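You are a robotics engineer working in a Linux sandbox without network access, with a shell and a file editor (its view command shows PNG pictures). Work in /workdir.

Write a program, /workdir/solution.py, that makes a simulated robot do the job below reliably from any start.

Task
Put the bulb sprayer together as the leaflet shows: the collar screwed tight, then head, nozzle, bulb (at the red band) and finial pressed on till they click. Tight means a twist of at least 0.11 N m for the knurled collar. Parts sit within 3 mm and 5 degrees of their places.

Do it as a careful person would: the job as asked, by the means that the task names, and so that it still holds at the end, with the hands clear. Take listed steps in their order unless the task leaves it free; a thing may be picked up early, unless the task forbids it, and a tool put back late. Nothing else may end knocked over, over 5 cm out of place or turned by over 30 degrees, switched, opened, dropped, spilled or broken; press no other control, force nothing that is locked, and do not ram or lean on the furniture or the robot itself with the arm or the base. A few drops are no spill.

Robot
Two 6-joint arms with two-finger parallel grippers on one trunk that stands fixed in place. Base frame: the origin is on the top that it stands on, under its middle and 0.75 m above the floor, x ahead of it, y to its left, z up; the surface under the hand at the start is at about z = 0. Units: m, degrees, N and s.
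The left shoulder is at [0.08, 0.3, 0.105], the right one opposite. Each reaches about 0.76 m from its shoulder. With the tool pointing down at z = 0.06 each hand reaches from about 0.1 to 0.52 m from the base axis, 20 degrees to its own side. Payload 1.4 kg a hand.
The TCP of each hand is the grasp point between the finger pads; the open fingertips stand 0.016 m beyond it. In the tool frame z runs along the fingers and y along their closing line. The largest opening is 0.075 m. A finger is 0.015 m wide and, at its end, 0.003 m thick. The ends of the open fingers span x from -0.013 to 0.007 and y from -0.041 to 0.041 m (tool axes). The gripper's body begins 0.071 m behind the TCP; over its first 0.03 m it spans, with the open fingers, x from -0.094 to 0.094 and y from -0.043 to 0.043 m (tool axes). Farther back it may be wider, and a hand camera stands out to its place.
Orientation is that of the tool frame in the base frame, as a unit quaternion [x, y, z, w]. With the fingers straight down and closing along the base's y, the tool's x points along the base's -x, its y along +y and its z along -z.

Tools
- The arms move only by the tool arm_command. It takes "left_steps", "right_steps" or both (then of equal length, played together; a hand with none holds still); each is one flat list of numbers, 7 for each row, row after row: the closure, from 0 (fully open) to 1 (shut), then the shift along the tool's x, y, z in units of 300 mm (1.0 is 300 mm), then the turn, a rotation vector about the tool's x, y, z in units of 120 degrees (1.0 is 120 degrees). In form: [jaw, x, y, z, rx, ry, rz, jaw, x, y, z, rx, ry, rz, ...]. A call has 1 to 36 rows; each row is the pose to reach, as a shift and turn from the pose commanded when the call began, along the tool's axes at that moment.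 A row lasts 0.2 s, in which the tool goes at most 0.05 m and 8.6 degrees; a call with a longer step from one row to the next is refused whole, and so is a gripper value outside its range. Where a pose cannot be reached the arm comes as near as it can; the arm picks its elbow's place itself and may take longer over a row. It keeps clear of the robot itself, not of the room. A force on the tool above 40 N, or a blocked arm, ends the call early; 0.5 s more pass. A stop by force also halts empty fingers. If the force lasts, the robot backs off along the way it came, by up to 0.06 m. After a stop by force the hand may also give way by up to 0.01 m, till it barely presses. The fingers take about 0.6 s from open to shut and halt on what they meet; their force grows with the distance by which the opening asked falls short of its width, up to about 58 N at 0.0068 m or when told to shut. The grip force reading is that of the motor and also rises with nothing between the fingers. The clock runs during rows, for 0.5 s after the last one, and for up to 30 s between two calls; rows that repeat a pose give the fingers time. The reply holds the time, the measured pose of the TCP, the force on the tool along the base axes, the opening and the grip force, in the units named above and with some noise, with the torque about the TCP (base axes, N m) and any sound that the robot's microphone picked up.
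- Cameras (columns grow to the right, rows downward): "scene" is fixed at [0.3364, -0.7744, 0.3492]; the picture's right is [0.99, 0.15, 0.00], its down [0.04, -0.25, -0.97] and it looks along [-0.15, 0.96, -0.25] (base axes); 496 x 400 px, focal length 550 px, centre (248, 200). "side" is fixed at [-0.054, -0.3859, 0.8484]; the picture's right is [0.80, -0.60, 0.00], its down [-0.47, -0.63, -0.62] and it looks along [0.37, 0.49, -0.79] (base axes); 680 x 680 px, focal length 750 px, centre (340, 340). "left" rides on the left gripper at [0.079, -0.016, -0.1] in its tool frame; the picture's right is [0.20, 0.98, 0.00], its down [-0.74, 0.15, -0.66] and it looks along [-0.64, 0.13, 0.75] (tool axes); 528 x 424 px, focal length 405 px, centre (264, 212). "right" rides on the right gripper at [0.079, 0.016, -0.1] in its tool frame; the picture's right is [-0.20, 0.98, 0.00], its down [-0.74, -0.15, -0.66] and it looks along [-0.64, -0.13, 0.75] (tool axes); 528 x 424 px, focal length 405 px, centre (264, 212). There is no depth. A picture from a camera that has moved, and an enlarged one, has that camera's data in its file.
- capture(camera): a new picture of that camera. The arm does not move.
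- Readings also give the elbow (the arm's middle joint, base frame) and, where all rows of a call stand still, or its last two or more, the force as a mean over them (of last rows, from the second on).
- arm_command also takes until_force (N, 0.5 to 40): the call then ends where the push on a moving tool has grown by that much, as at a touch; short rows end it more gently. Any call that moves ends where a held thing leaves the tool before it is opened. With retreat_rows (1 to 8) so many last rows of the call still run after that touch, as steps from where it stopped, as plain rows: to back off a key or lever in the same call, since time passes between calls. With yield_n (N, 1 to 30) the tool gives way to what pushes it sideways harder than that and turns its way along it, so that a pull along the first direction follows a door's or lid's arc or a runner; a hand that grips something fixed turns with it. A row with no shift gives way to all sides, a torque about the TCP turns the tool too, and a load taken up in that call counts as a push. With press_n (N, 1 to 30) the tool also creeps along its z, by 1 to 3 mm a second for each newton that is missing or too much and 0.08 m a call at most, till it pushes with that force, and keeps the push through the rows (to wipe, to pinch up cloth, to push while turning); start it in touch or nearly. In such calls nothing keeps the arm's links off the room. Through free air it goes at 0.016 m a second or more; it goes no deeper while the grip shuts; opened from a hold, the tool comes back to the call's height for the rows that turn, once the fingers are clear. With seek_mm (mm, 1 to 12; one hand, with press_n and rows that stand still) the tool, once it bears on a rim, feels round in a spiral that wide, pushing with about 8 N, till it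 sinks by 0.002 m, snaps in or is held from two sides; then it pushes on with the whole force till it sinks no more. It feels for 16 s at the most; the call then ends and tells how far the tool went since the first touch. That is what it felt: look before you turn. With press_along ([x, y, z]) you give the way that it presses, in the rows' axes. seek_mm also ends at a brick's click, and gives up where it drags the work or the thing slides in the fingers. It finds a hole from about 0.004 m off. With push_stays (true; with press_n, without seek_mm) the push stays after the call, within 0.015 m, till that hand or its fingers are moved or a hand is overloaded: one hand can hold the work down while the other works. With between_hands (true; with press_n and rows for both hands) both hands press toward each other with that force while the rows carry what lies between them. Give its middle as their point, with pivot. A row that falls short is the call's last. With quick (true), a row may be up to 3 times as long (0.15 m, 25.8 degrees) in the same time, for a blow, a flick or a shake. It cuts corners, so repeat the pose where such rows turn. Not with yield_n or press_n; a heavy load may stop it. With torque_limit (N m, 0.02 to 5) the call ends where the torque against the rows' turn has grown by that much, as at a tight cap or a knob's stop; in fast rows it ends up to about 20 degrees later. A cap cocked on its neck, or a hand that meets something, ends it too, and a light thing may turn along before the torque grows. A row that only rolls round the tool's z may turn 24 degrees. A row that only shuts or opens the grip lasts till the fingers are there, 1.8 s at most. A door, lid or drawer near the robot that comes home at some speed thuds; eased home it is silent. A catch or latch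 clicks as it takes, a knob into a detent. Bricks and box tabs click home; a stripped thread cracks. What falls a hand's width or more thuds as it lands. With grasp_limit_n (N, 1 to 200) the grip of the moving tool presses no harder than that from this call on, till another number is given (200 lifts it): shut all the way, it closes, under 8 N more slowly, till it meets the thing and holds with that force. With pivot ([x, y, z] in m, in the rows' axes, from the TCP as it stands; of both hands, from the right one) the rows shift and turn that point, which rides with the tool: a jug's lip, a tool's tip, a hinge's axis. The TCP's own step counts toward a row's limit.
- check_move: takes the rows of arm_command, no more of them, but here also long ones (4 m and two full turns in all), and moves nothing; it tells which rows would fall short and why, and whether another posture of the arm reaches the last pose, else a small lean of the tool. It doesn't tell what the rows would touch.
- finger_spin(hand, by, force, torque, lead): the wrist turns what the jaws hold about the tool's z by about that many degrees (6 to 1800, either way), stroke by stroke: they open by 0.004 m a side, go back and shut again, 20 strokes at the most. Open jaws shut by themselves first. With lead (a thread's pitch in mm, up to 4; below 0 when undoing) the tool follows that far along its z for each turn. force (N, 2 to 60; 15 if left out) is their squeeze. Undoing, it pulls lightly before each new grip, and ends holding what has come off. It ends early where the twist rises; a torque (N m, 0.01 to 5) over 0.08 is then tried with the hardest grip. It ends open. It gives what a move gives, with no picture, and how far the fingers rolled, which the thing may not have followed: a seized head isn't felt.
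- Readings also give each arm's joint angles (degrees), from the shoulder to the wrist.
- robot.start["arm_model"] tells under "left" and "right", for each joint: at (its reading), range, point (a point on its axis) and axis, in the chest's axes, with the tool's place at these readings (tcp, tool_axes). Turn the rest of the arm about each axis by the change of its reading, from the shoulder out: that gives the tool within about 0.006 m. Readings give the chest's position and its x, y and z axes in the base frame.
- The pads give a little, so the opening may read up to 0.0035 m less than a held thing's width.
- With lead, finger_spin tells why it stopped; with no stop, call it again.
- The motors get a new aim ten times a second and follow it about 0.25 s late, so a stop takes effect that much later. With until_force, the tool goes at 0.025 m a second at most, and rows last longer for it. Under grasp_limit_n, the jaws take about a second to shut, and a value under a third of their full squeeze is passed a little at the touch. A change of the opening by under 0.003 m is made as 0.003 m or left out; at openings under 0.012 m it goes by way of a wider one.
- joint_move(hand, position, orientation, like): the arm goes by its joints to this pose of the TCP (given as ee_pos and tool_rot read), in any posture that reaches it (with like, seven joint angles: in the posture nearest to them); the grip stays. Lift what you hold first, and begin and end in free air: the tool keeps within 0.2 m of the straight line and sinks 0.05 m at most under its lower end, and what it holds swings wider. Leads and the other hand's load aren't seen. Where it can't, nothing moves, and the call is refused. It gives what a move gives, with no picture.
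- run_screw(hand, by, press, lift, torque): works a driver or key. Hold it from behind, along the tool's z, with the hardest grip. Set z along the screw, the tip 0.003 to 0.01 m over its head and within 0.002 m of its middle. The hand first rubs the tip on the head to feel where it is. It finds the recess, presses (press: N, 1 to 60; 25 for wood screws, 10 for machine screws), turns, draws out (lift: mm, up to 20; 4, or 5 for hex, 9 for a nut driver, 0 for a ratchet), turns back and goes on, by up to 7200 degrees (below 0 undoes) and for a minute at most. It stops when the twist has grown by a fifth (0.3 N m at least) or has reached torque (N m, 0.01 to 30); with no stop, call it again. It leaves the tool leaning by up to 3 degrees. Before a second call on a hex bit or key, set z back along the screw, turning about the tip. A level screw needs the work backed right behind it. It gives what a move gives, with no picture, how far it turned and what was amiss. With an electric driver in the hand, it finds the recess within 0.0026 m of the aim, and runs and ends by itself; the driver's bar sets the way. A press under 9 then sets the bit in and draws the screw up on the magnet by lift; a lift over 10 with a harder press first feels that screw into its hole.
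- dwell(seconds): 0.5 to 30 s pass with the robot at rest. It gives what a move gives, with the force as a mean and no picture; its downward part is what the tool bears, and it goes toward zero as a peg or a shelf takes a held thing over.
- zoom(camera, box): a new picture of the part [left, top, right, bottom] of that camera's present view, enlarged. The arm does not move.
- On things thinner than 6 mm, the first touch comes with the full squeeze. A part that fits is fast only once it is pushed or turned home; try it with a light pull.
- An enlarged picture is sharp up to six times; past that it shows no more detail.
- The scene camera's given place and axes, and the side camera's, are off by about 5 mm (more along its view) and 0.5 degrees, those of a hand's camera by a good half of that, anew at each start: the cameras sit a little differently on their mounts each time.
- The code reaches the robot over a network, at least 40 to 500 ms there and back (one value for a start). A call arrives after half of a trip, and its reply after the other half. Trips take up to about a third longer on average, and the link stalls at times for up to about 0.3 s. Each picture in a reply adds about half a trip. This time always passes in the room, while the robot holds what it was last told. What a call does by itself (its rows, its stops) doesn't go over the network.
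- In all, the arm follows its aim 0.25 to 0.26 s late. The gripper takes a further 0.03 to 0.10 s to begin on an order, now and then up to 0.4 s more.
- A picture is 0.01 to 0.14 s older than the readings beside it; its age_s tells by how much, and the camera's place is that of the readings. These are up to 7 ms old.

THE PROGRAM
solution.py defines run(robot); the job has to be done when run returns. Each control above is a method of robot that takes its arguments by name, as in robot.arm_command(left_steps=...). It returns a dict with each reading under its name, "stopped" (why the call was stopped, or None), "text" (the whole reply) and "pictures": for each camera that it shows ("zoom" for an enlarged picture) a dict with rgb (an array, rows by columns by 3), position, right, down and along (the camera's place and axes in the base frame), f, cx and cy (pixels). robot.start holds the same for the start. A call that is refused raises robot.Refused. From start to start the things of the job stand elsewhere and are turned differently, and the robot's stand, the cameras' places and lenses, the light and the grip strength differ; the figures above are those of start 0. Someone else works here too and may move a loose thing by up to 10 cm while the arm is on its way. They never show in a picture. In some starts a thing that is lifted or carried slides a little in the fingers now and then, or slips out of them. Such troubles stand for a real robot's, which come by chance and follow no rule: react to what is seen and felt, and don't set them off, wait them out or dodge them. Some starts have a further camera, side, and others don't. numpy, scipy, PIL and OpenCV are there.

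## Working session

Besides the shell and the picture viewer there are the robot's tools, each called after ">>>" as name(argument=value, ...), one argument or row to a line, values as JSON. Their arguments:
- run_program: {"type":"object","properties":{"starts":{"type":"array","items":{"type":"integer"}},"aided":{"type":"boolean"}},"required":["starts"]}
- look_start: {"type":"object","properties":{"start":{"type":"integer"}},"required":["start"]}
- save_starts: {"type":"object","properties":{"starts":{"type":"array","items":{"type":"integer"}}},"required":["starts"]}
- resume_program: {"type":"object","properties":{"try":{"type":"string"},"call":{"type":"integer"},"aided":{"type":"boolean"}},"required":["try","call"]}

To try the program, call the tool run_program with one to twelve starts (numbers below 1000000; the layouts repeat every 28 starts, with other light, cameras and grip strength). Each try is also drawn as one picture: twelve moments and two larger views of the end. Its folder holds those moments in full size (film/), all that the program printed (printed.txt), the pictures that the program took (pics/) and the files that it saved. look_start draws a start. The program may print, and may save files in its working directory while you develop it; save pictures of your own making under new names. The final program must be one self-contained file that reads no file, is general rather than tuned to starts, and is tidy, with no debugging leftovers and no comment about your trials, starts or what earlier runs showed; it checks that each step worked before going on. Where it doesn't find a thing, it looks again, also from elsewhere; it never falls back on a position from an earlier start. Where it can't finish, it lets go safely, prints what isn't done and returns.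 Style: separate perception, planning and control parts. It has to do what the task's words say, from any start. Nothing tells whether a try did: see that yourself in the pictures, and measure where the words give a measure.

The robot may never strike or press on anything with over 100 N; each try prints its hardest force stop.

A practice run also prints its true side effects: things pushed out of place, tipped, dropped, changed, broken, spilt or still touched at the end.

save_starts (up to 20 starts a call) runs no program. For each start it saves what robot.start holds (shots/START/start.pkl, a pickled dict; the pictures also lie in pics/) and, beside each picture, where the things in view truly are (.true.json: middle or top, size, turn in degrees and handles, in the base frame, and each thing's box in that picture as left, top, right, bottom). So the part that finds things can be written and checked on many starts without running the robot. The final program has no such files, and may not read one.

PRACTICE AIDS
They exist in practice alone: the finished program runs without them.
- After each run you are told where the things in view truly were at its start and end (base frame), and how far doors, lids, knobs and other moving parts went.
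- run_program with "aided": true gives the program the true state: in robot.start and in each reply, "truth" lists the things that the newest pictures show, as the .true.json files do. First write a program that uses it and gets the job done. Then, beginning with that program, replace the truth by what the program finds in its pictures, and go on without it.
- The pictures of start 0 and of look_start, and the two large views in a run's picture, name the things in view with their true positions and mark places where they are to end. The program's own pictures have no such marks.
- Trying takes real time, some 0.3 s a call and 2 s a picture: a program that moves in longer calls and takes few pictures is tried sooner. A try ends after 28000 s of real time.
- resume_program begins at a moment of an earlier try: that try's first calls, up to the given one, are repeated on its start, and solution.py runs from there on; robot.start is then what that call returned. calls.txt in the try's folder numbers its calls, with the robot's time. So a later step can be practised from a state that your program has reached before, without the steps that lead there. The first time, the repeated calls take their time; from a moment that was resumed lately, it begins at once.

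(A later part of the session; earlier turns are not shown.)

>>> run_program(
  starts=[44,50,30,34,28,39,51,53],
)

```text
start 44: the program ran to its end; ended at 931 s after 575 calls; force stops 0; side effects: none; picture: runs/031_start44/film.png
truly, at the start (base frame, m): cut glass flacon middle [0.308, 0.085, 0.048], turned 61.0 degrees; fluted neck ring middle [0.265, 0.339, 0.011], turned 143.0 degrees; dip tube middle [0.358, 0.27, 0.052], turned -90.0 degrees; knurled collar middle [0.407, 0.171, 0.017], turned 7.0 degrees; spray head middle [0.169, -0.094, 0.008], turned 10.0 degrees; spray nozzle middle [0.268, -0.161, 0.023], turned 166.0 degrees; netted bulb middle [0.378, -0.134, 0.029], turned 92.0 degrees; enamel finial middle [0.184, 0.229, 0.009], turned 126.0 degrees; sprayer kit board middle [0.313, 0.05, 0.036], turned -90.0 degrees; sprayer leaflet middle [0.586, -0.008, 0.133], turned -103.0 degrees
truly, at the end (base frame, m): cut glass flacon middle [0.231, 0.014, 0.048], turned -130.0 degrees; fluted neck ring middle [0.231, 0.015, 0.07], turned 169.0 degrees; dip tube middle [0.231, 0.015, 0.067], turned 56.0 degrees; knurled collar middle [0.231, 0.014, 0.084], turned -24.0 degrees; spray head middle [0.231, 0.014, 0.111], turned -165.0 degrees; spray nozzle middle [0.258, 0.021, 0.115], turned -75.0 degrees; netted bulb middle [0.18, 0.0, 0.115], turned 105.0 degrees; enamel finial middle [0.182, 0.233, 0.008], turned 117.0 degrees; sprayer kit board middle [0.313, 0.05, 0.036], turned -90.0 degrees; sprayer leaflet middle [0.586, -0.008, 0.133], turned -103.0 degrees
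Mishap: the ring is not where it was.
Mishap: the ring is not where it was.
Mishap: the collar does not go on.
Mishap: the collar does not go on.
Mishap: the collar does not go on.
Mishap: the collar does not go on.
Mishap: the left hand stopped on its way: out of reach.
Mishap: the left hand stopped on its way: out of reach.
Mishap: the left hand stopped on its way: out of reach.
Mishap: the left hand stopped on its way: out of reach.
Mishap: the left hand stopped on its way: out of reach.
Mishap: the left hand stopped on its way: out of reach.
Not done: the finial.

start 50: the program ran to its end; ended at 444 s after 202 calls; force stops 0; side effects: none; picture: runs/031_start50/film.png
truly, at the start (base frame, m): cut glass flacon middle [0.223, -0.014, 0.048], turned -170.0 degrees; fluted neck ring middle [0.009, 0.091, 0.005], turned 111.0 degrees; dip tube middle [0.308, 0.22, 0.052], turned -90.0 degrees; knurled collar middle [0.318, 0.13, 0.017], turned -90.0 degrees; spray head middle [0.144, -0.133, 0.014], turned -82.0 degrees; spray nozzle middle [0.218, -0.211, 0.023], turned 167.0 degrees; netted bulb middle [0.328, -0.184, 0.029], turned 92.0 degrees; enamel finial middle [0.275, 0.248, 0.017], turned 64.0 degrees; sprayer leaflet middle [0.514, -0.094, 0.133], turned -85.0 degrees; sprayer kit board middle [0.263, 0.0, 0.036], turned -90.0 degrees
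truly, at the end (base frame, m): cut glass flacon middle [0.244, 0.032, 0.048], turned 175.0 degrees; fluted neck ring middle [0.244, 0.031, 0.07], turned -1.0 degrees; dip tube middle [0.244, 0.031, 0.067], turned -153.0 degrees; knurled collar middle [0.244, 0.032, 0.084], turned 107.0 degrees; spray head middle [0.144, -0.133, 0.014], turned -83.0 degrees; spray nozzle middle [0.218, -0.211, 0.023], turned 166.0 degrees; netted bulb middle [0.328, -0.184, 0.029], turned 92.0 degrees; enamel finial middle [0.275, 0.248, 0.017], turned 64.0 degrees; sprayer leaflet middle [0.514, -0.094, 0.133], turned -85.0 degrees; sprayer kit board middle [0.263, 0.0, 0.036], turned -90.0 degrees
Mishap: no way to bring the head to its seat.
Mishap: no way to bring the head to its seat.
Mishap: no way to bring the head to its seat.
Mishap: no way to bring the head to its seat.
Mishap: no way to bring the head to its seat.
Mishap: no way to bring the head to its seat.
Not done: the head, the nozzle, the bulb, the finial.

start 30: the program ran to its end; ended at 1214 s after 624 calls; force stops 0; side effects: none; picture: runs/031_start30/film.png
truly, at the start (base frame, m): cut glass flacon middle [0.329, -0.016, 0.048], turned 141.0 degrees; fluted neck ring middle [0.163, 0.199, 0.014], turned -91.0 degrees; dip tube middle [0.308, 0.22, 0.052], turned -90.0 degrees; knurled collar middle [0.33, 0.136, 0.017], turned -45.0 degrees; spray head middle [0.161, -0.144, 0.017], turned -14.0 degrees; spray nozzle middle [0.218, -0.211, 0.023], turned 166.0 degrees; netted bulb middle [0.328, -0.184, 0.029], turned 92.0 degrees; enamel finial middle [0.126, 0.243, 0.013], turned -157.0 degrees; sprayer leaflet middle [0.525, -0.048, 0.133], turned -93.0 degrees; sprayer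 kit board middle [0.263, 0.0, 0.036], turned -90.0 degrees
truly, at the end (base frame, m): cut glass flacon middle [0.241, 0.028, 0.048], turned -53.0 degrees; fluted neck ring middle [0.24, 0.029, 0.07], turned -143.0 degrees; dip tube middle [0.24, 0.028, 0.067], turned 19.0 degrees; knurled collar middle [0.241, 0.028, 0.084], turned 87.0 degrees; spray head middle [0.241, 0.028, 0.111], turned -163.0 degrees; spray nozzle middle [0.268, 0.036, 0.115], turned -73.0 degrees; netted bulb middle [0.19, 0.013, 0.115], turned 107.0 degrees; enamel finial middle [0.126, 0.243, 0.013], turned -157.0 degrees; sprayer leaflet middle [0.525, -0.048, 0.133], turned -93.0 degrees; sprayer kit board middle [0.263, 0.0, 0.036], turned -90.0 degrees
Mishap: the flacon is not where it was.
Mishap: the collar does not go on.
Mishap: the finial is not where it was.
Mishap: the finial is not where it was.
Mishap: the finial is not where it was.
Mishap: the finial is not where it was.
Mishap: the finial is not where it was.
Mishap: the finial is not where it was.
Not done: the finial.

start 34: the program ran to its end; ended at 400 s after 207 calls; force stops 0; side effects: none; picture: runs/031_start34/film.png
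truly, at the start (base frame, m): cut glass flacon middle [0.325, 0.104, 0.048], turned -78.0 degrees; fluted neck ring middle [0.238, -0.05, 0.014], turned 133.0 degrees; dip tube middle [0.358, 0.27, 0.052], turned -90.0 degrees; knurled collar middle [0.411, 0.217, 0.017], turned 132.0 degrees; spray head middle [0.183, -0.051, 0.011], turned 93.0 degrees; spray nozzle middle [0.268, -0.161, 0.023], turned 166.0 degrees; netted bulb middle [0.378, -0.134, 0.029], turned 92.0 degrees; enamel finial middle [0.172, 0.294, 0.008], turned 54.0 degrees; sprayer leaflet middle [0.572, 0.131, 0.133], turned -92.0 degrees; sprayer kit board middle [0.313, 0.05, 0.036], turned -90.0 degrees
truly, at the end (base frame, m): cut glass flacon middle [0.258, 0.019, 0.048], turned -74.0 degrees; fluted neck ring middle [0.258, 0.019, 0.07], turned 169.0 degrees; dip tube middle [0.258, 0.018, 0.067], turned -70.0 degrees; knurled collar middle [0.258, 0.019, 0.084], turned -124.0 degrees; spray head middle [0.183, -0.051, 0.011], turned 93.0 degrees; spray nozzle middle [0.268, -0.161, 0.023], turned 167.0 degrees; netted bulb middle [0.378, -0.133, 0.029], turned 92.0 degrees; enamel finial middle [0.172, 0.294, 0.008], turned 54.0 degrees; sprayer leaflet middle [0.572, 0.131, 0.133], turned -92.0 degrees; sprayer kit board middle [0.313, 0.05, 0.036], turned -90.0 degrees
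Mishap: no way to bring the head to its seat.
Mishap: no way to bring the head to its seat.
Mishap: no way to bring the head to its seat.
Mishap: no way to bring the head to its seat.
Mishap: no way to bring the head to its seat.
Mishap: no way to bring the head to its seat.
Not done: the head, the nozzle, the bulb, the finial.

start 28: the program ran to its end; ended at 699 s after 411 calls; force stops 0; side effects: none; picture: runs/031_start28/film.png
truly, at the start (base frame, m): cut glass flacon middle [0.268, 0.074, 0.048], turned -116.0 degrees; fluted neck ring middle [0.282, 0.304, 0.013], turned -62.0 degrees; dip tube middle [0.306, 0.242, 0.052], turned -89.0 degrees; knurled collar middle [0.318, 0.152, 0.017], turned -89.0 degrees; spray head middle [0.263, -0.111, 0.017], turned 100.0 degrees; spray nozzle middle [0.225, -0.191, 0.023], turned 167.0 degrees; netted bulb middle [0.335, -0.161, 0.029], turned 93.0 degrees; enamel finial middle [0.18, 0.274, 0.017], turned -1.0 degrees; sprayer leaflet middle [0.523, -0.052, 0.133], turned -88.0 degrees; sprayer kit board middle [0.266, 0.021, 0.036], turned -89.0 degrees
truly, at the end (base frame, m): cut glass flacon middle [0.232, 0.02, 0.048], turned -96.0 degrees; fluted neck ring middle [0.231, 0.021, 0.07], turned 147.0 degrees; dip tube middle [0.233, 0.02, 0.067], turned -117.0 degrees; knurled collar middle [0.232, 0.02, 0.084], turned 105.0 degrees; spray head middle [0.232, 0.02, 0.111], turned -178.0 degrees; spray nozzle middle [0.26, 0.021, 0.115], turned -88.0 degrees; netted bulb middle [0.179, 0.019, 0.115], turned 92.0 degrees; enamel finial middle [0.232, 0.02, 0.137], turned 125.0 degrees; sprayer leaflet middle [0.523, -0.052, 0.133], turned -88.0 degrees; sprayer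 kit board middle [0.266, 0.021, 0.036], turned -89.0 degrees
Mishap: the flacon is not where it was.
Mishap: the collar does not go on.
The sprayer is together.

start 39: the program ran to its end; ended at 860 s after 445 calls; force stops 0; side effects: none; picture: runs/031_start39/film.png
truly, at the start (base frame, m): cut glass flacon middle [0.229, 0.076, 0.048], turned -111.0 degrees; fluted neck ring middle [0.266, 0.311, 0.014], turned 53.0 degrees; dip tube middle [0.293, 0.253, 0.052], turned -88.0 degrees; knurled collar middle [0.338, 0.172, 0.017], turned -103.0 degrees; spray head middle [0.138, -0.142, 0.013], turned -80.0 degrees; spray nozzle middle [0.219, -0.181, 0.023], turned 169.0 degrees; netted bulb middle [0.328, -0.149, 0.029], turned 94.0 degrees; enamel finial middle [0.236, 0.235, 0.017], turned 109.0 degrees; sprayer leaflet middle [0.519, 0.0, 0.133], turned -96.0 degrees; sprayer kit board middle [0.256, 0.032, 0.036], turned -88.0 degrees
truly, at the end (base frame, m): cut glass flacon middle [0.23, 0.017, 0.048], turned 58.0 degrees; fluted neck ring middle [0.23, 0.017, 0.07], turned 50.0 degrees; dip tube middle [0.23, 0.017, 0.067], turned 40.0 degrees; knurled collar middle [0.23, 0.017, 0.084], turned 180.0 degrees; spray head middle [0.23, 0.017, 0.111], turned -165.0 degrees; spray nozzle middle [0.257, 0.024, 0.115], turned -75.0 degrees; netted bulb middle [0.179, 0.003, 0.115], turned 105.0 degrees; enamel finial middle [0.23, 0.017, 0.137], turned -103.0 degrees; sprayer kit board middle [0.256, 0.032, 0.036], turned -88.0 degrees; sprayer leaflet middle [0.519, 0.0, 0.133], turned -96.0 degrees
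Mishap: the finial is not where it was.
Mishap: the finial does not go on.
Mishap: the finial is not where it was.
The sprayer is together.

start 51: the program ran to its end; ended at 808 s after 443 calls; force stops 0; side effects: none; picture: runs/031_start51/film.png
truly, at the start (base frame, m): cut glass flacon middle [0.326, 0.037, 0.048], turned -172.0 degrees; fluted neck ring middle [0.191, 0.183, 0.014], turned -44.0 degrees; dip tube middle [0.3, 0.24, 0.052], turned -88.0 degrees; knurled collar middle [0.362, 0.191, 0.017], turned -68.0 degrees; spray head middle [0.255, -0.107, 0.017], turned 41.0 degrees; spray nozzle middle [0.227, -0.194, 0.023], turned 168.0 degrees; netted bulb middle [0.336, -0.162, 0.029], turned 95.0 degrees; enamel finial middle [0.195, 0.276, 0.017], turned 93.0 degrees; sprayer leaflet middle [0.527, -0.033, 0.133], turned -86.0 degrees; sprayer kit board middle [0.264, 0.019, 0.036], turned -88.0 degrees
truly, at the end (base frame, m): cut glass flacon middle [0.233, 0.02, 0.048], turned 162.0 degrees; fluted neck ring middle [0.234, 0.019, 0.07], turned 83.0 degrees; dip tube middle [0.233, 0.02, 0.067], turned -178.0 degrees; knurled collar middle [0.233, 0.02, 0.084], turned -174.0 degrees; spray head middle [0.233, 0.02, 0.111], turned -166.0 degrees; spray nozzle middle [0.26, 0.027, 0.115], turned -76.0 degrees; netted bulb middle [0.182, 0.007, 0.115], turned 104.0 degrees; enamel finial middle [0.195, 0.276, 0.017], turned 94.0 degrees; sprayer kit board middle [0.264, 0.019, 0.036], turned -88.0 degrees; sprayer leaflet middle [0.527, -0.033, 0.133], turned -86.0 degrees
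Mishap: the finial is not where it was.
Mishap: the finial is not where it was.
Mishap: the finial is not where it was.
Mishap: the finial is not where it was.
Mishap: the finial is not where it was.
Mishap: the finial is not where it was.
Not done: the finial.

start 53: the program ran to its end; ended at 779 s after 381 calls; force stops 0; side effects: none; picture: runs/031_start53/film.png
truly, at the start (base frame, m): cut glass flacon middle [0.302, -0.041, 0.048], turned 82.0 degrees; fluted neck ring middle [0.181, 0.123, 0.014], turned -15.0 degrees; dip tube middle [0.308, 0.22, 0.052], turned -90.0 degrees; knurled collar middle [0.315, 0.152, 0.017], turned 12.0 degrees; spray head middle [0.19, -0.052, 0.017], turned -92.0 degrees; spray nozzle middle [0.218, -0.211, 0.023], turned 166.0 degrees; netted bulb middle [0.328, -0.184, 0.029], turned 92.0 degrees; enamel finial middle [0.121, 0.181, 0.008], turned -47.0 degrees; sprayer leaflet middle [0.538, -0.025, 0.133], turned -86.0 degrees; sprayer kit board middle [0.263, 0.0, 0.036], turned -90.0 degrees
truly, at the end (base frame, m): cut glass flacon middle [0.23, 0.019, 0.048], turned -168.0 degrees; fluted neck ring middle [0.23, 0.019, 0.07], turned 43.0 degrees; dip tube middle [0.231, 0.019, 0.067], turned -38.0 degrees; knurled collar middle [0.23, 0.019, 0.084], turned -69.0 degrees; spray head middle [0.23, 0.019, 0.111], turned -165.0 degrees; spray nozzle middle [0.257, 0.026, 0.115], turned -75.0 degrees; netted bulb middle [0.179, 0.005, 0.115], turned 105.0 degrees; enamel finial middle [0.23, 0.019, 0.137], turned -11.0 degrees; sprayer leaflet middle [0.538, -0.025, 0.133], turned -86.0 degrees; sprayer kit board middle [0.263, 0.0, 0.036], turned -90.0 degrees
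The sprayer is together.
```

```bash
cd /workdir; cat tmp/mock_all.txt; for d in runs/031_*; do echo "#### $d"; grep -E "^(MISHAP|== check|take|Traceback|.*Error)" $d/log.txt | grep -v mishap | cut -c1-170; done
```

```text
10 fla:l -10/9 LAY rin:l 0/0 tub:l -15/14 col:l 0/0 gcl32 gcl32 gcl32 gcl32 gcl32 hea:l 75/25 gcl19 noz:r -90/0 fla:l -5/15 bul:r 90/0 fla:l -5/60 fin:l -105/5 LAY fin:r 65/33 The sprayer is together. | calls 170 rows 1259 49s
3 fla:l -10/9 LAY rin:l 0/0 tub:l -15/14 col:l 0/0 gcl32 gcl32 gcl32 gcl32 gcl32 hea:r 65/36 noz:r -90/0 fla:l -5/15 bul:r 90/0 fla:l -10/60 
   MISHAP no way to take the finial | _takes:541 < fetch:545 < fetch:201 < fit:307
 
   MISHAP no way to take the finial | _takes:541 < fetch:545 < fetch:201 < fit:307
 
   MISHAP no way to take the finial | _takes:541 < fetch:545 < fetch:201 < fit:307
 
   MISHAP no way to take the finial | _takes:541 < fetch:545 < fetch:201 < fit:307
 
   MISHAP no way to take the finial | _takes:541 < fetch:545 < fetch:201 < fit:307
 
   MISHAP no way to take the finial | _takes:541 < fetch:545 < fetch:201 < fit:307
 Not done: the finial. | calls 135 rows 971 37s
1 fla:l -5/4 LAY rin:l 0/0 tub:l -15/14 col:l 0/0 gcl32 gcl32 gcl32 gcl32 gcl32 hea:r 70/31 noz:r -90/0 fla:l -10/17 bul:r 90/0 fla:l -5/60 fin:l -80/19 The sprayer is together. | calls 150 rows 1069 78s
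4 fla:l -15/14 LAY rin:l 0/0 tub:l -15/14 col:l 0/0 gcl32 gcl32 gcl32 gcl32 gcl32 hea:r -80/1 noz:r -90/0 fla:l 35/35 bul:r 90/0 fla:l -10/75 fin:l -70/29 The sprayer is together. | calls 151 rows 1130 85s
6 fla:l -10/9 LAY rin:l 0/0 tub:l -15/14 col:l 0/0 gcl32 gcl32 gcl32 gcl32 gcl32 hea:l 70/15 gcl18 noz:r -90/0 fla:l -5/15 bul:r 90/0 fla:l -10/60 fin:l 55/25 The sprayer is together. | calls 158 rows 1192 77s
7 fla:r -10/9 LAY rin:l 0/0 tub:l -15/14 col:l 0/0 gcl32 gcl32 gcl32 gcl32 gcl32 hea:r -65/36 noz:r -90/0 fla:l 20/19 bul:r 90/0 fla:l -10/75 fin:l 65/34 The sprayer is together. | calls 152 rows 1121 50s
8 rin:l 0/0 tub:l -15/14 col:l 0/0 gcl32 gcl32 gcl32 gcl32 gcl32 hea:r -80/21 noz:r -90/0 fla:l 20/19 bul:r 90/0 fla:l -10/75 fin:l -100/0 LAY fin:r 65/34 The sprayer is together. | calls 152 rows 1148 56s
9 fla:r -10/9 LAY rin:l 0/0 tub:l -15/14 col:l 0/0 gcl32 gcl32 gcl32 gcl32 gcl32 hea:l -70/31 gcl22 noz:r -90/0 fla:l -5/15 bul:r 90/0 fla:l -10/60 fin:l 55/44 The sprayer is together. | calls 159 rows 1177 102s
11 fla:l -5/4 LAY rin:l 0/0 tub:l -15/14 col:l 0/0 gcl32 gcl32 gcl32 gcl32 gcl32 hea:l 110/15 LAY hea:r -65/36 noz:r -90/0 fla:l 35/35 bul:r 90/0 fla:l -15/75 fin:l 65/34 The sprayer is together. | calls 164 rows 1232 62s
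12 fla:l -10/9 LAY rin:l 0/0 tub:l -15/14 col:l 0/0 gcl32 gcl32 gcl32 gcl32 gcl32 hea:r 75/25 noz:r -90/0 fla:l -5/15 bul:r 90/0 fla:l -10/60 fin:r 65/34 The sprayer is together. | calls 151 rows 1075 52s
13 fla:r -10/9 LAY rin:l 0/0 tub:l -15/14 col:l 0/0 gcl32 gcl32 gcl32 gcl32 gcl32 hea:l 75/25 LAY hea:r -65/35 noz:r -90/0 fla:l 35/35 bul:r 90/0 fla:l -5/75 fin:l -65/34 The sprayer is together. | calls 164 rows 1255 64s
14 fla:l -10/9 LAY rin:l 0/0 tub:l -15/14 col:l 0/0 gcl32 gcl32 gcl32 gcl32 gcl32 hea:r -70/31 noz:r -90/0 fla:l 25/24 bul:r 90/0 fla:l -10/75 fin:l 65/34 The sprayer is together. | calls 151 rows 1101 53s
17 fla:l -10/9 LAY rin:l 0/0 tub:l -15/14 col:l 0/0 gcl32 gcl32 gcl32 gcl32 gcl32 hea:l 75/25 gcl18 noz:r -90/0 fla:l -5/15 bul:r 90/0 fla:l -5/60 fin:l 60/21 The sprayer is together. | calls 158 rows 1247 66s
19 fla:r -10/9 LAY rin:l 0/0 tub:l -15/14 col:l 0/0 gcl32 gcl32 gcl32 gcl32 gcl32 hea:r 80/21 noz:r -90/0 fla:l -5/15 bul:r 90/0 fla:l -10/60 fin:r 70/29 The sprayer is together. | calls 152 rows 1107 57s
20 fla:l -10/9 LAY rin:l 5/4 tub:l -15/14 col:l 0/0 gcl32 gcl32 gcl32 gcl32 gcl32 hea:r -75/25 noz:r -90/0 fla:l 25/24 bul:r 90/0 fla:l -10/75 fin:l 75/23 The sprayer is together. | calls 153 rows 1097 44s
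21 fla:r -15/14 LAY rin:l 0/0 tub:l -15/14 col:l 0/0 gcl32 gcl32 gcl32 gcl32 gcl32 hea:l 75/25 gcl18 noz:r -90/0 fla:l -5/15 bul:r 90/0 fla:l -10/60 fin:l 55/44 The sprayer is together. | calls 159 rows 1252 43s
24 fla:l -10/9 LAY rin:l 0/0 tub:l -15/14 col:l 0/0 gcl32 gcl32 gcl32 gcl32 gcl32 hea:r 75/27 noz:r -90/0 fla:l -5/15 bul:r 90/0 fla:l -5/60 fin:l 110/10 LAY fin:r 65/34 The sprayer is together. | calls 161 rows 1152 45s
26 fla:l -5/4 LAY rin:l 0/0 tub:l -15/14 col:l 0/0 gcl32 gcl32 gcl32 gcl32 gcl32 hea:r 100/0 LAY hea:l -65/36 gcl22 noz:r -90/0 fla:l -5/15 bul:r 90/0 fla:l -5/60 fin:l -125/25 LAY fin:r 65/34 The sprayer is together. | calls 183 rows 1346 53s
#### runs/031_start28
== checkpoint survey call 36 real 44s
== checkpoint survey call 43 real 69s
take flacon left lean -10 LAY #43
MISHAP #45 the flacon is not where it was | recheck:1951 < take:1980 < take:2367 < place_flacon:2038
take flacon left lean -10 LAY #54
take ring left lean -5  #64
== checkpoint fitring call 107 real 190s
take tube left lean -15  #107
== checkpoint fittube call 131 real 246s
take collar left lean 0  #131
MISHAP #188 the collar does not go on | put_on:2116 < fit:2126 < persist:2220
== checkpoint fitcollar call 220 real 370s
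== checkpoint tightencollar call 256 real 462s
take head right lean -80  #256
== checkpoint fithead call 292 real 561s
take nozzle right lean -90  #292
take flacon left lean 20  #302
== checkpoint fitnozzle call 329 real 637s
take bulb right lean 90  #329
take flacon left lean -75  #344
== checkpoint fitbulb call 381 real 734s
take finial left lean -75  #381
== checkpoint fitfinial call 409 real 804s
#### runs/031_start30
== checkpoint survey call 36 real 43s
== checkpoint survey call 37 real 70s
take flacon right lean -10 LAY #37
MISHAP #39 the flacon is not where it was | recheck:1951 < take:1980 < take:2367 < place_flacon:2038
take flacon left lean -10 LAY #48
take ring left lean 0  #60
== checkpoint fitring call 82 real 155s
take tube left lean -15  #82
== checkpoint fittube call 118 real 219s
take collar left lean 0  #118
MISHAP #175 the collar does not go on | put_on:2116 < fit:2126 < persist:2220
== checkpoint fitcollar call 190 real 328s
== checkpoint tightencollar call 227 real 422s
take head right lean 100 LAY #227
take head left lean -65  #238
== checkpoint fithead call 285 real 563s
take nozzle right lean -90  #294
take flacon left lean -16  #302
== checkpoint fitnozzle call 336 real 660s
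take bulb right lean 90  #336
take flacon left lean -61  #351
== checkpoint fitbulb call 385 real 750s
take finial left lean -145 LAY #385
MISHAP #400 the finial is not where it was | take:1994 < take:2367 < fetch:2019 < fit:2124
take finial left lean -145 LAY #410
MISHAP #423 the finial is not where it was | take:1994 < take:2367 < fetch:2019 < fit:2124
take finial left lean -150 LAY #487
MISHAP #501 the finial is not where it was | take:1994 < take:2367 < fetch:2019 < fit:2124
take finial left lean -95 LAY #519
MISHAP #522 the finial is not where it was | recheck:1951 < take:1980 < take:2367 < fetch:2019
take finial left lean -145 LAY #562
MISHAP #576 the finial is not where it was | take:1994 < take:2367 < fetch:2019 < fit:2124
take finial left lean -145 LAY #609
MISHAP #623 the finial is not where it was | take:1994 < take:2367 < fetch:2019 < fit:2124
#### runs/031_start34
== checkpoint survey call 36 real 43s
== checkpoint survey call 43 real 65s
take flacon left lean 0 LAY #43
take ring left lean 0  #52
== checkpoint fitring call 84 real 138s
take tube left lean -10  #84
== checkpoint fittube call 143 real 247s
take collar left lean 0  #143
== checkpoint fitcollar call 169 real 290s
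== checkpoint tightencollar call 206 real 378s
MISHAP #206 no way to bring the head to its seat | fetch:1618 < fetch:2018 < fit:2124 < persist:2220
MISHAP #206 no way to bring the head to its seat | fetch:1618 < fetch:2018 < fit:2124 < persist:2220
MISHAP #206 no way to bring the head to its seat | fetch:1618 < fetch:2018 < fit:2124 < persist:2220
MISHAP #206 no way to bring the head to its seat | fetch:1618 < fetch:2018 < fit:2124 < persist:2220
MISHAP #206 no way to bring the head to its seat | fetch:1618 < fetch:2018 < fit:2124 < persist:2220
MISHAP #206 no way to bring the head to its seat | fetch:1618 < fetch:2018 < fit:2124 < persist:2220
#### runs/031_start39
== checkpoint survey call 36 real 44s
== checkpoint survey call 36 real 63s
take flacon left lean -10 LAY #36
take ring left lean 0  #47
== checkpoint fitring call 78 real 140s
take tube left lean -15  #78
== checkpoint fittube call 105 real 189s
take collar left lean 0  #105
== checkpoint fitcollar call 126 real 239s
== checkpoint tightencollar call 164 real 328s
take head right lean 110 LAY #164
take head left lean -65  #175
== checkpoint fithead call 214 real 471s
take nozzle right lean -90  #225
take flacon left lean -16  #234
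== checkpoint fitnozzle call 262 real 577s
take bulb right lean 90  #262
take flacon left lean -61  #277
== checkpoint fitbulb call 322 real 691s
take finial left lean 80 LAY #322
MISHAP #326 the finial is not where it was | recheck:1951 < take:1980 < take:2367 < fetch:2019
take finial left lean -65  #335
MISHAP #399 the finial does not go on | put_on:2116 < fit:2126 < persist:2220
take finial right lean 65  #404
MISHAP #407 the finial is not where it was | recheck:1951 < take:1980 < take:2367 < fetch:2019
take finial left lean -70  #417
== checkpoint fitfinial call 443 real 923s
#### runs/031_start44
== checkpoint survey call 37 real 44s
== checkpoint survey call 37 real 56s
take flacon left lean -10 LAY #37
take ring left lean 0  #49
MISHAP #52 the ring is not where it was | recheck:1951 < take:1980 < take:2367 < fetch:2019
take ring left lean 0  #61
MISHAP #63 the ring is not where it was | recheck:1951 < take:1980 < take:2367 < fetch:2019
take ring left lean 0  #72
== checkpoint fitring call 97 real 165s
take tube left lean -15  #97
== checkpoint fittube call 131 real 227s
take collar left lean 0  #131
MISHAP #195 the collar does not go on | put_on:2116 < fit:2126 < persist:2220
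MISHAP #242 the collar does not go on | put_on:2116 < fit:2126 < persist:2220
take collar left lean 0  #247
MISHAP #289 the collar does not go on | put_on:2116 < fit:2126 < persist:2220
MISHAP #344 the collar does not go on | put_on:2116 < fit:2126 < persist:2220
take collar left lean 0  #349
== checkpoint fitcollar call 376 real 606s
== checkpoint tightencollar call 412 real 684s
take head right lean 100 LAY #412
take head left lean -65  #424
== checkpoint fithead call 469 real 824s
take nozzle right lean -90  #480
take flacon left lean -16  #488
== checkpoint fitnozzle call 516 real 915s
take bulb right lean 90  #516
take flacon left lean -61  #531
== checkpoint fitbulb call 566 real 1004s
take finial left lean 65  #566
MISHAP #569 the left hand stopped on its way: out of reach | travel:1856 < go:1851 < take:1979 < take:2367
take finial left lean 65  #569
MISHAP #570 the left hand stopped on its way: out of reach | travel:1856 < go:1851 < take:1979 < take:2367
take finial left lean 65  #570
MISHAP #571 the left hand stopped on its way: out of reach | travel:1856 < go:1851 < take:1979 < take:2367
take finial left lean 65  #571
MISHAP #572 the left hand stopped on its way: out of reach | travel:1856 < go:1851 < take:1979 < take:2367
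take finial left lean 65  #572
MISHAP #573 the left hand stopped on its way: out of reach | travel:1856 < go:1851 < take:1979 < take:2367
take finial left lean 65  #573
MISHAP #574 the left hand stopped on its way: out of reach | travel:1856 < go:1851 < take:1979 < take:2367
#### runs/031_start50
== checkpoint survey call 37 real 45s
== checkpoint survey call 60 real 93s
take flacon left lean -10 LAY #60
take ring right lean 0  #72
== checkpoint fitring call 98 real 163s
take tube left lean -15  #98
== checkpoint fittube call 140 real 234s
take collar left lean 0  #140
== checkpoint fitcollar call 162 real 277s
== checkpoint tightencollar call 201 real 381s
MISHAP #201 no way to bring the head to its seat | fetch:1618 < fetch:2018 < fit:2124 < persist:2220
MISHAP #201 no way to bring the head to its seat | fetch:1618 < fetch:2018 < fit:2124 < persist:2220
MISHAP #201 no way to bring the head to its seat | fetch:1618 < fetch:2018 < fit:2124 < persist:2220
MISHAP #201 no way to bring the head to its seat | fetch:1618 < fetch:2018 < fit:2124 < persist:2220
MISHAP #201 no way to bring the head to its seat | fetch:1618 < fetch:2018 < fit:2124 < persist:2220
MISHAP #201 no way to bring the head to its seat | fetch:1618 < fetch:2018 < fit:2124 < persist:2220
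#### runs/031_start51
== checkpoint survey call 36 real 43s
== checkpoint survey call 44 real 80s
take flacon left lean -15 LAY #44
take ring left lean 0  #54
== checkpoint fitring call 97 real 165s
take tube left lean -15  #97
== checkpoint fittube call 120 real 211s
take collar left lean 0  #120
== checkpoint fitcollar call 141 real 249s
== checkpoint tightencollar call 181 real 336s
take head right lean 75  #181
== checkpoint fithead call 212 real 425s
take nozzle right lean -90  #212
take flacon left lean -16  #221
== checkpoint fitnozzle call 254 real 513s
take bulb right lean 90  #263
take flacon left lean -61  #273
== checkpoint fitbulb call 305 real 614s
take finial left lean 100 LAY #305
MISHAP #319 the finial is not where it was | take:1994 < take:2367 < fetch:2019 < fit:2124
take finial left lean 100 LAY #330
MISHAP #342 the finial is not where it was | take:1994 < take:2367 < fetch:2019 < fit:2124
take finial left lean 100 LAY #359
MISHAP #372 the finial is not where it was | take:1994 < take:2367 < fetch:2019 < fit:2124
take finial left lean 100 LAY #383
MISHAP #396 the finial is not where it was | take:1994 < take:2367 < fetch:2019 < fit:2124
take finial left lean 100 LAY #407
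MISHAP #420 the finial is not where it was | take:1994 < take:2367 < fetch:2019 < fit:2124
take finial left lean 95 LAY #430
MISHAP #442 the finial is not where it was | take:1994 < take:2367 < fetch:2019 < fit:2124
#### runs/031_start53
== checkpoint survey call 36 real 47s
== checkpoint survey call 36 real 61s
take flacon right lean -10 LAY #36
take ring left lean 0  #47
== checkpoint fitring call 95 real 170s
take tube left lean -15  #95
== checkpoint fittube call 122 real 232s
take collar left lean 0  #122
== checkpoint fitcollar call 167 real 313s
== checkpoint tightencollar call 208 real 419s
take head left lean -70  #208
== checkpoint fithead call 240 real 532s
take nozzle right lean -90  #249
take flacon left lean 15  #263
== checkpoint fitnozzle call 293 real 639s
take bulb right lean 90  #293
take flacon left lean -46  #303
== checkpoint fitbulb call 331 real 729s
take finial left lean 95 LAY #331
take finial right lean 65  #344
== checkpoint fitfinial call 379 real 833s
```

```bash
cd /workdir; awk '/take finial/{p=1} p' runs/031_start51/log.txt | head -50 | cut -c1-220; echo ------; awk '/take finial/{p=1} p' runs/031_start30/log.txt | head -40 | cut -c1-220; echo -----; awk '/take finial/{p=1} p' runs/031_start44/log.txt | head -14 | cut -c1-420
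```

```text
take finial left lean 100 LAY #305
  fit114 finial d[ 2.  -0.3 -0.5] a0.7 s0.89 c0.69; views
   #311 563s arm_command {'until_force': 9} l F[10.6 -0.5  8.1] T[0.55, 1.89, -0.01] gap28.6  left hand out of reach, approached as far as the arm can: row 1 (row 1: the arm would meet the robot's body; short by 0.01 m a
   #312 564s arm_command {} l F[ 9.1 -1.1  9.9] T[0.55, 1.92, -0.03] gap28.6  left hand out of reach, approached as far as the arm can: row 1 (row 1: the arm would meet the robot's body; short by 0.011 m and 0.0 degrees)
   #317 568s arm_command {} l F[ 9.5 -1.9 10.1] T[0.55, 1.94, -0.06] gap28.6  left hand out of reach, approached as far as the arm can: row 1 (row 1: the arm would meet the robot's body; short by 0.003 m and 0.0 degrees)
  steer 1.5/26.7 1.5/26.7 1.5/26.7 1.5/26.7 1.5/26.7 1.4/26.7
  shut left 0.0 #318
MISHAP #319 the finial is not where it was | take:1994 < take:2367 < fetch:2019 < fit:2124
== checkpoint mishap319 call 319 real 634s
  locate finial 0.00 None 0
    cand finial 209,279 t100 r0.76 s0.87 c0.77 v4
    cand finial 242,19 t3 r0.25 s0.65 c0.40 v1
  locate finial 0.76 [219.  274.3  14.4] 4
take finial left lean 100 LAY #330
  fit117 finial d[ 4.2 -2.8  0.6] a2.0 s0.77 c0.62; views
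   #334 613s arm_command {'until_force': 9} l F[ 0.8 -0.1  1.8] T[0.05, 0.04, -0.06] gap28.9  left hand out of reach, approached as far as the arm can: row 1 (row 1: the arm would meet the robot's body; short by 0.016 m 
   #335 614s arm_command {} l F[-0.1 -0.3  1.4] T[0.04, 0.04, -0.1] gap28.9  left hand out of reach, approached as far as the arm can: row 1 (row 1: the arm would meet the robot's body; short by 0.016 m and 0.0 degrees)
   #336 614s arm_command {} l F[-0.7  0.3  2.1] T[0.05, 0.03, -0.04] gap28.9  left hand out of reach, approached as far as the arm can: row 1 (row 1: the arm would meet the robot's body; short by 0.003 m and 0.0 degrees)
   #337 615s arm_command {} l F[ 0.  -0.2  1.4] T[0.03, 0.02, -0.04] gap28.9  left hand out of reach, approached as far as the arm can: row 1 (row 1: the arm would meet the robot's body; short by 0.003 m and 0.0 degrees)
   #338 616s arm_command {} l F[-1.1  0.2  1. ] T[0.07, 0.01, -0.03] gap28.9  left hand out of reach, approached as far as the arm can: row 1 (row 1: the arm would meet the robot's body; short by 0.003 m and 0.0 degrees)
   #340 618s arm_command {} l F[0.4 0.6 0.7] T[0.04, 0.01, 0.0] gap28.9  left hand out of reach, approached as far as the arm can: row 1 (row 1: the arm would meet the robot's body; short by 0.003 m and 0.0 degrees)
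  steer 2.0/20.7 2.0/20.7 2.0/20.7 2.0/20.6 2.0/20.6 2.0/20.6
  shut left 0.0 #341
MISHAP #342 the finial is not where it was | take:1994 < take:2367 < fetch:2019 < fit:2124
== checkpoint mishap342 call 342 real 669s
  locate finial 0.00 None 0
    cand finial 211,277 t99 r0.19 s0.39 c0.41 v3
    cand finial 206,276 t102 r0.40 s0.92 c0.66 v1
    cand finial 204,276 t84 r0.28 s0.43 c0.38 v1
    cand finial 206,278 t1 r0.30 s0.71 c0.55 v1
  locate finial 0.40 [219.3 273.7  19.5] 4
    cand finial 211,277 t93 r0.45 s0.52 c0.56 v4
    cand finial 208,280 t100 r0.68 s0.80 c0.73 v4
    cand finial 206,280 t92 r0.65 s0.77 c0.66 v4
    cand finial 208,278 t103 r0.70 s0.82 c0.70 v4
  locate finial 0.70 [219.  273.9  19.5] 7
take finial left lean 100 LAY #359
  fit126 finial d[ 1.9 -0.4 -0.5] a0.8 s0.89 c0.67; views
   #364 675s arm_command {'until_force': 9} l F[ 7.3 -0.5 10.1] T[0.51, 2.0, -0.08] gap28.9  left hand out of reach, approached as far as the arm can: row 1 (row 1: the arm would meet the robot's body; short by 0.012 m a
   #365 676s arm_command {} l F[ 7.7 -1.3 10.3] T[0.52, 1.92, -0.06] gap28.9  left hand out of reach, approached as far as the arm can: row 1 (row 1: the arm would meet the robot's body; short by 0.012 m and 0.0 degrees)
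   #366 676s arm_command {} l F[ 6.9 -0.6  9.9] T[0.52, 1.84, -0.11] gap28.9  left hand out of reach, approached as far as the arm can: row 1 (row 1: the arm would meet the robot's body; short by 0.003 m and 0.0 degrees)
  steer 0.9/27.8 0.8/27.8 0.8/27.8 0.8/27.8 0.8/27.8 0.8/27.7
  shut left 0.0 #371
MISHAP #372 the finial is not where it was | take:1994 < take:2367 < fetch:2019 < fit:2124
== checkpoint mishap372 call 372 real 714s
  locate finial 0.00 None 0
    cand finial 209,279 t99 r0.72 s0.81 c0.70 v3
  locate finial 0.72 [219.9 273.8  17.6] 4
take finial left lean 100 LAY #383
  fit128 finial d[ 1.9 -0.8 -0.1] a1.1 s0.85 c0.68; views
------
take finial left lean -145 LAY #385
  fit156 finial d[-0.4  0.1  0.1] a0.1 s0.78 c0.46; views
   #391 692s arm_command {} l F[ 0.6 -1.3  3. ] T[0.0, 0.09, 0.08] gap29.5  left hand out of reach, approached as far as the arm can: row 1 (row 1: the arm would meet the robot's body; short by 0.018 m and 0.0 degrees)
   #392 693s arm_command {'until_force': 9} l F[ 1.1 -0.1  3.9] T[-0.06, 0.11, 0.1] gap29.5  left hand out of reach, approached as far as the arm can: row 1 (row 1: the arm would meet the robot's body; short by 0.019 m a
   #393 693s arm_command {} l F[ 1.1 -1.7  4.2] T[-0.07, 0.09, 0.09] gap29.5  left hand out of reach, approached as far as the arm can: row 1 (row 1: the arm would meet the robot's body; short by 0.02 m and 0.0 degrees)
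  steer 0.4/43.3 0.3/43.3 0.4/42.8 0.4/42.8 0.5/42.8 0.5/42.8
  shut left 0.0 #399
MISHAP #400 the finial is not where it was | take:1994 < take:2367 < fetch:2019 < fit:2124
== checkpoint mishap400 call 400 real 777s
  locate finial 0.00 None 0
    cand finial 128,239 t176 r0.59 s0.68 c0.65 v2
    cand finial 232,21 t3 r0.24 s0.26 c0.20 v2
    cand finial 304,-15 t98 r0.50 s0.50 c0.08 v2
    cand finial 304,-17 t81 r0.43 s0.43 c0.09 v2
    cand finial 288,-7 t179 r0.00 s0.00 c0.00 v2
    cand finial 128,252 t100 r0.42 s0.41 c0.59 v2
    cand finial 138,252 t79 r0.40 s0.43 c0.39 v2
    cand finial 128,240 t177 r0.62 s0.76 c0.63 v2
    cand finial 130,252 t116 r0.46 s0.45 c0.58 v2
    cand finial 312,-13 t97 r0.22 s0.15 c0.19 v3
    cand finial 312,-19 t80 r0.14 s0.06 c0.00 v3
    cand finial 314,-5 t178 r0.24 s0.25 c0.18 v3
  locate finial 0.62 [127.9 241.1  26. ] 4
take finial left lean -145 LAY #410
   #412 736s arm_command {} l F[ 0.8 -0.9  5.8] T[-0.12, 0.2, 0.09] gap29.3  left hand out of reach, approached as far as the arm can: row 8 (row 8: the arm would meet the robot's body; short by 0.003 m and 1.0 degrees)
  fit169 finial d[ 0.8 -1.4  0.1] a0.1 s0.80 c0.50; views
   #414 737s arm_command {} l F[ 0.6 -1.7  4.5] T[-0.13, 0.19, 0.1] gap29.3  left hand out of reach, approached as far as the arm can: row 1 (row 1: the arm would meet the robot's body; short by 0.017 m and 2.0 degrees)
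   #415 738s arm_command {'until_force': 9} l F[ 0.3 -0.8  4.9] T[-0.14, 0.19, 0.06] gap29.3  left hand out of reach, approached as far as the arm can: row 1 (row 1: the arm would meet the robot's body; short by 0.018 m 
   #416 738s arm_command {} l F[ 1.1 -2.   4.3] T[-0.14, 0.18, 0.08] gap29.3  left hand out of reach, approached as far as the arm can: row 1 (row 1: the arm would meet the robot's body; short by 0.018 m and 1.0 degrees)
   #417 739s arm_command {} l F[ 0.7 -2.9  5.1] T[-0.15, 0.17, 0.08] gap29.3  left hand out of reach, approached as far as the arm can: row 1 (row 1: the arm would meet the robot's body; short by 0.005 m and 1.0 degrees)
   #418 740s arm_command {} l F[ 1.4 -2.   5.4] T[-0.17, 0.23, 0.15] gap29.3  left hand out of reach, approached as far as the arm can: row 1 (row 1: the arm would meet the robot's body; short by 0.006 m and 1.0 degrees)
   #419 741s arm_command {} l F[ 1.5 -2.8  5. ] T[-0.19, 0.23, 0.12] gap29.3  left hand out of reach, approached as far as the arm can: row 1 (row 1: the arm would meet the robot's body; short by 0.005 m and 1.0 degrees)
   #420 742s arm_command {} l F[ 1.4 -1.6  4.9] T[-0.15, 0.17, 0.07] gap29.3  left hand out of reach, approached as far as the arm can: row 1 (row 1: the arm would meet the robot's body; short by 0.005 m and 1.0 degrees)
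   #421 743s arm_command {} l F[ 0.8 -1.5  6.1] T[-0.16, 0.16, 0.09] gap29.3  left hand out of reach, approached as far as the arm can: row 1 (row 1: the arm would meet the robot's body; short by 0.005 m and 1.0 degrees)
  steer 5.9/41.0 5.6/40.9 5.6/40.9 5.6/41.0 5.5/41.1 5.5/41.1
  shut left 0.0 #422
MISHAP #423 the finial is not where it was | take:1994 < take:2367 < fetch:2019 < fit:2124
== checkpoint mishap423 call 423 real 813s
  locate finial 0.00 None 0
    cand finial 128,239 t176 r0.42 s0.62 c0.70 v1
-----
take finial left lean 65  #566
   #569 901s arm_command {} l F[ 0.1  2.5 -1.7] T[-0.03, 0.05, -0.05] gap74.9  left hand out of reach, approached as far as the arm can: row 18 (row 18: the arm would meet the robot's body; short by 0.012 m and 5.0 degrees)
MISHAP #569 the left hand stopped on its way: out of reach | travel:1856 < go:1851 < take:1979 < take:2367
== checkpoint mishap569 call 569 real 1015s
take finial left lean 65  #569
   #570 906s arm_command {} l F[ 0.8  1.7 -1.3] T[-0.01, 0.03, -0.05] gap74.9  left hand out of reach, approached as far as the arm can: row 1 (row 1: the arm would meet the robot's body; short by 0.016 m and 4.0 degrees)
MISHAP #570 the left hand stopped on its way: out of reach | travel:1856 < go:1851 < take:1979 < take:2367
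== checkpoint mishap570 call 570 real 1021s
take finial left lean 65  #570
   #571 911s arm_command {} l F[ 1.5  1.3 -0.4] T[-0.03, 0.07, -0.03] gap74.9  left hand out of reach, approached as far as the arm can: row 1 (row 1: the arm would meet the robot's body; short by 0.015 m and 6.0 degrees)
MISHAP #571 the left hand stopped on its way: out of reach | travel:1856 < go:1851 < take:1979 < take:2367
== checkpoint mishap571 call 571 real 1027s
take finial left lean 65  #571
   #572 916s arm_command {} l F[0.1 0.3 0.1] T[-0.06, -0.01, -0.03] gap74.9  left hand out of reach, approached as far as the arm can: row 1 (row 1: the arm would meet the robot's body; short by 0.015 m and 6.0 degrees)
```

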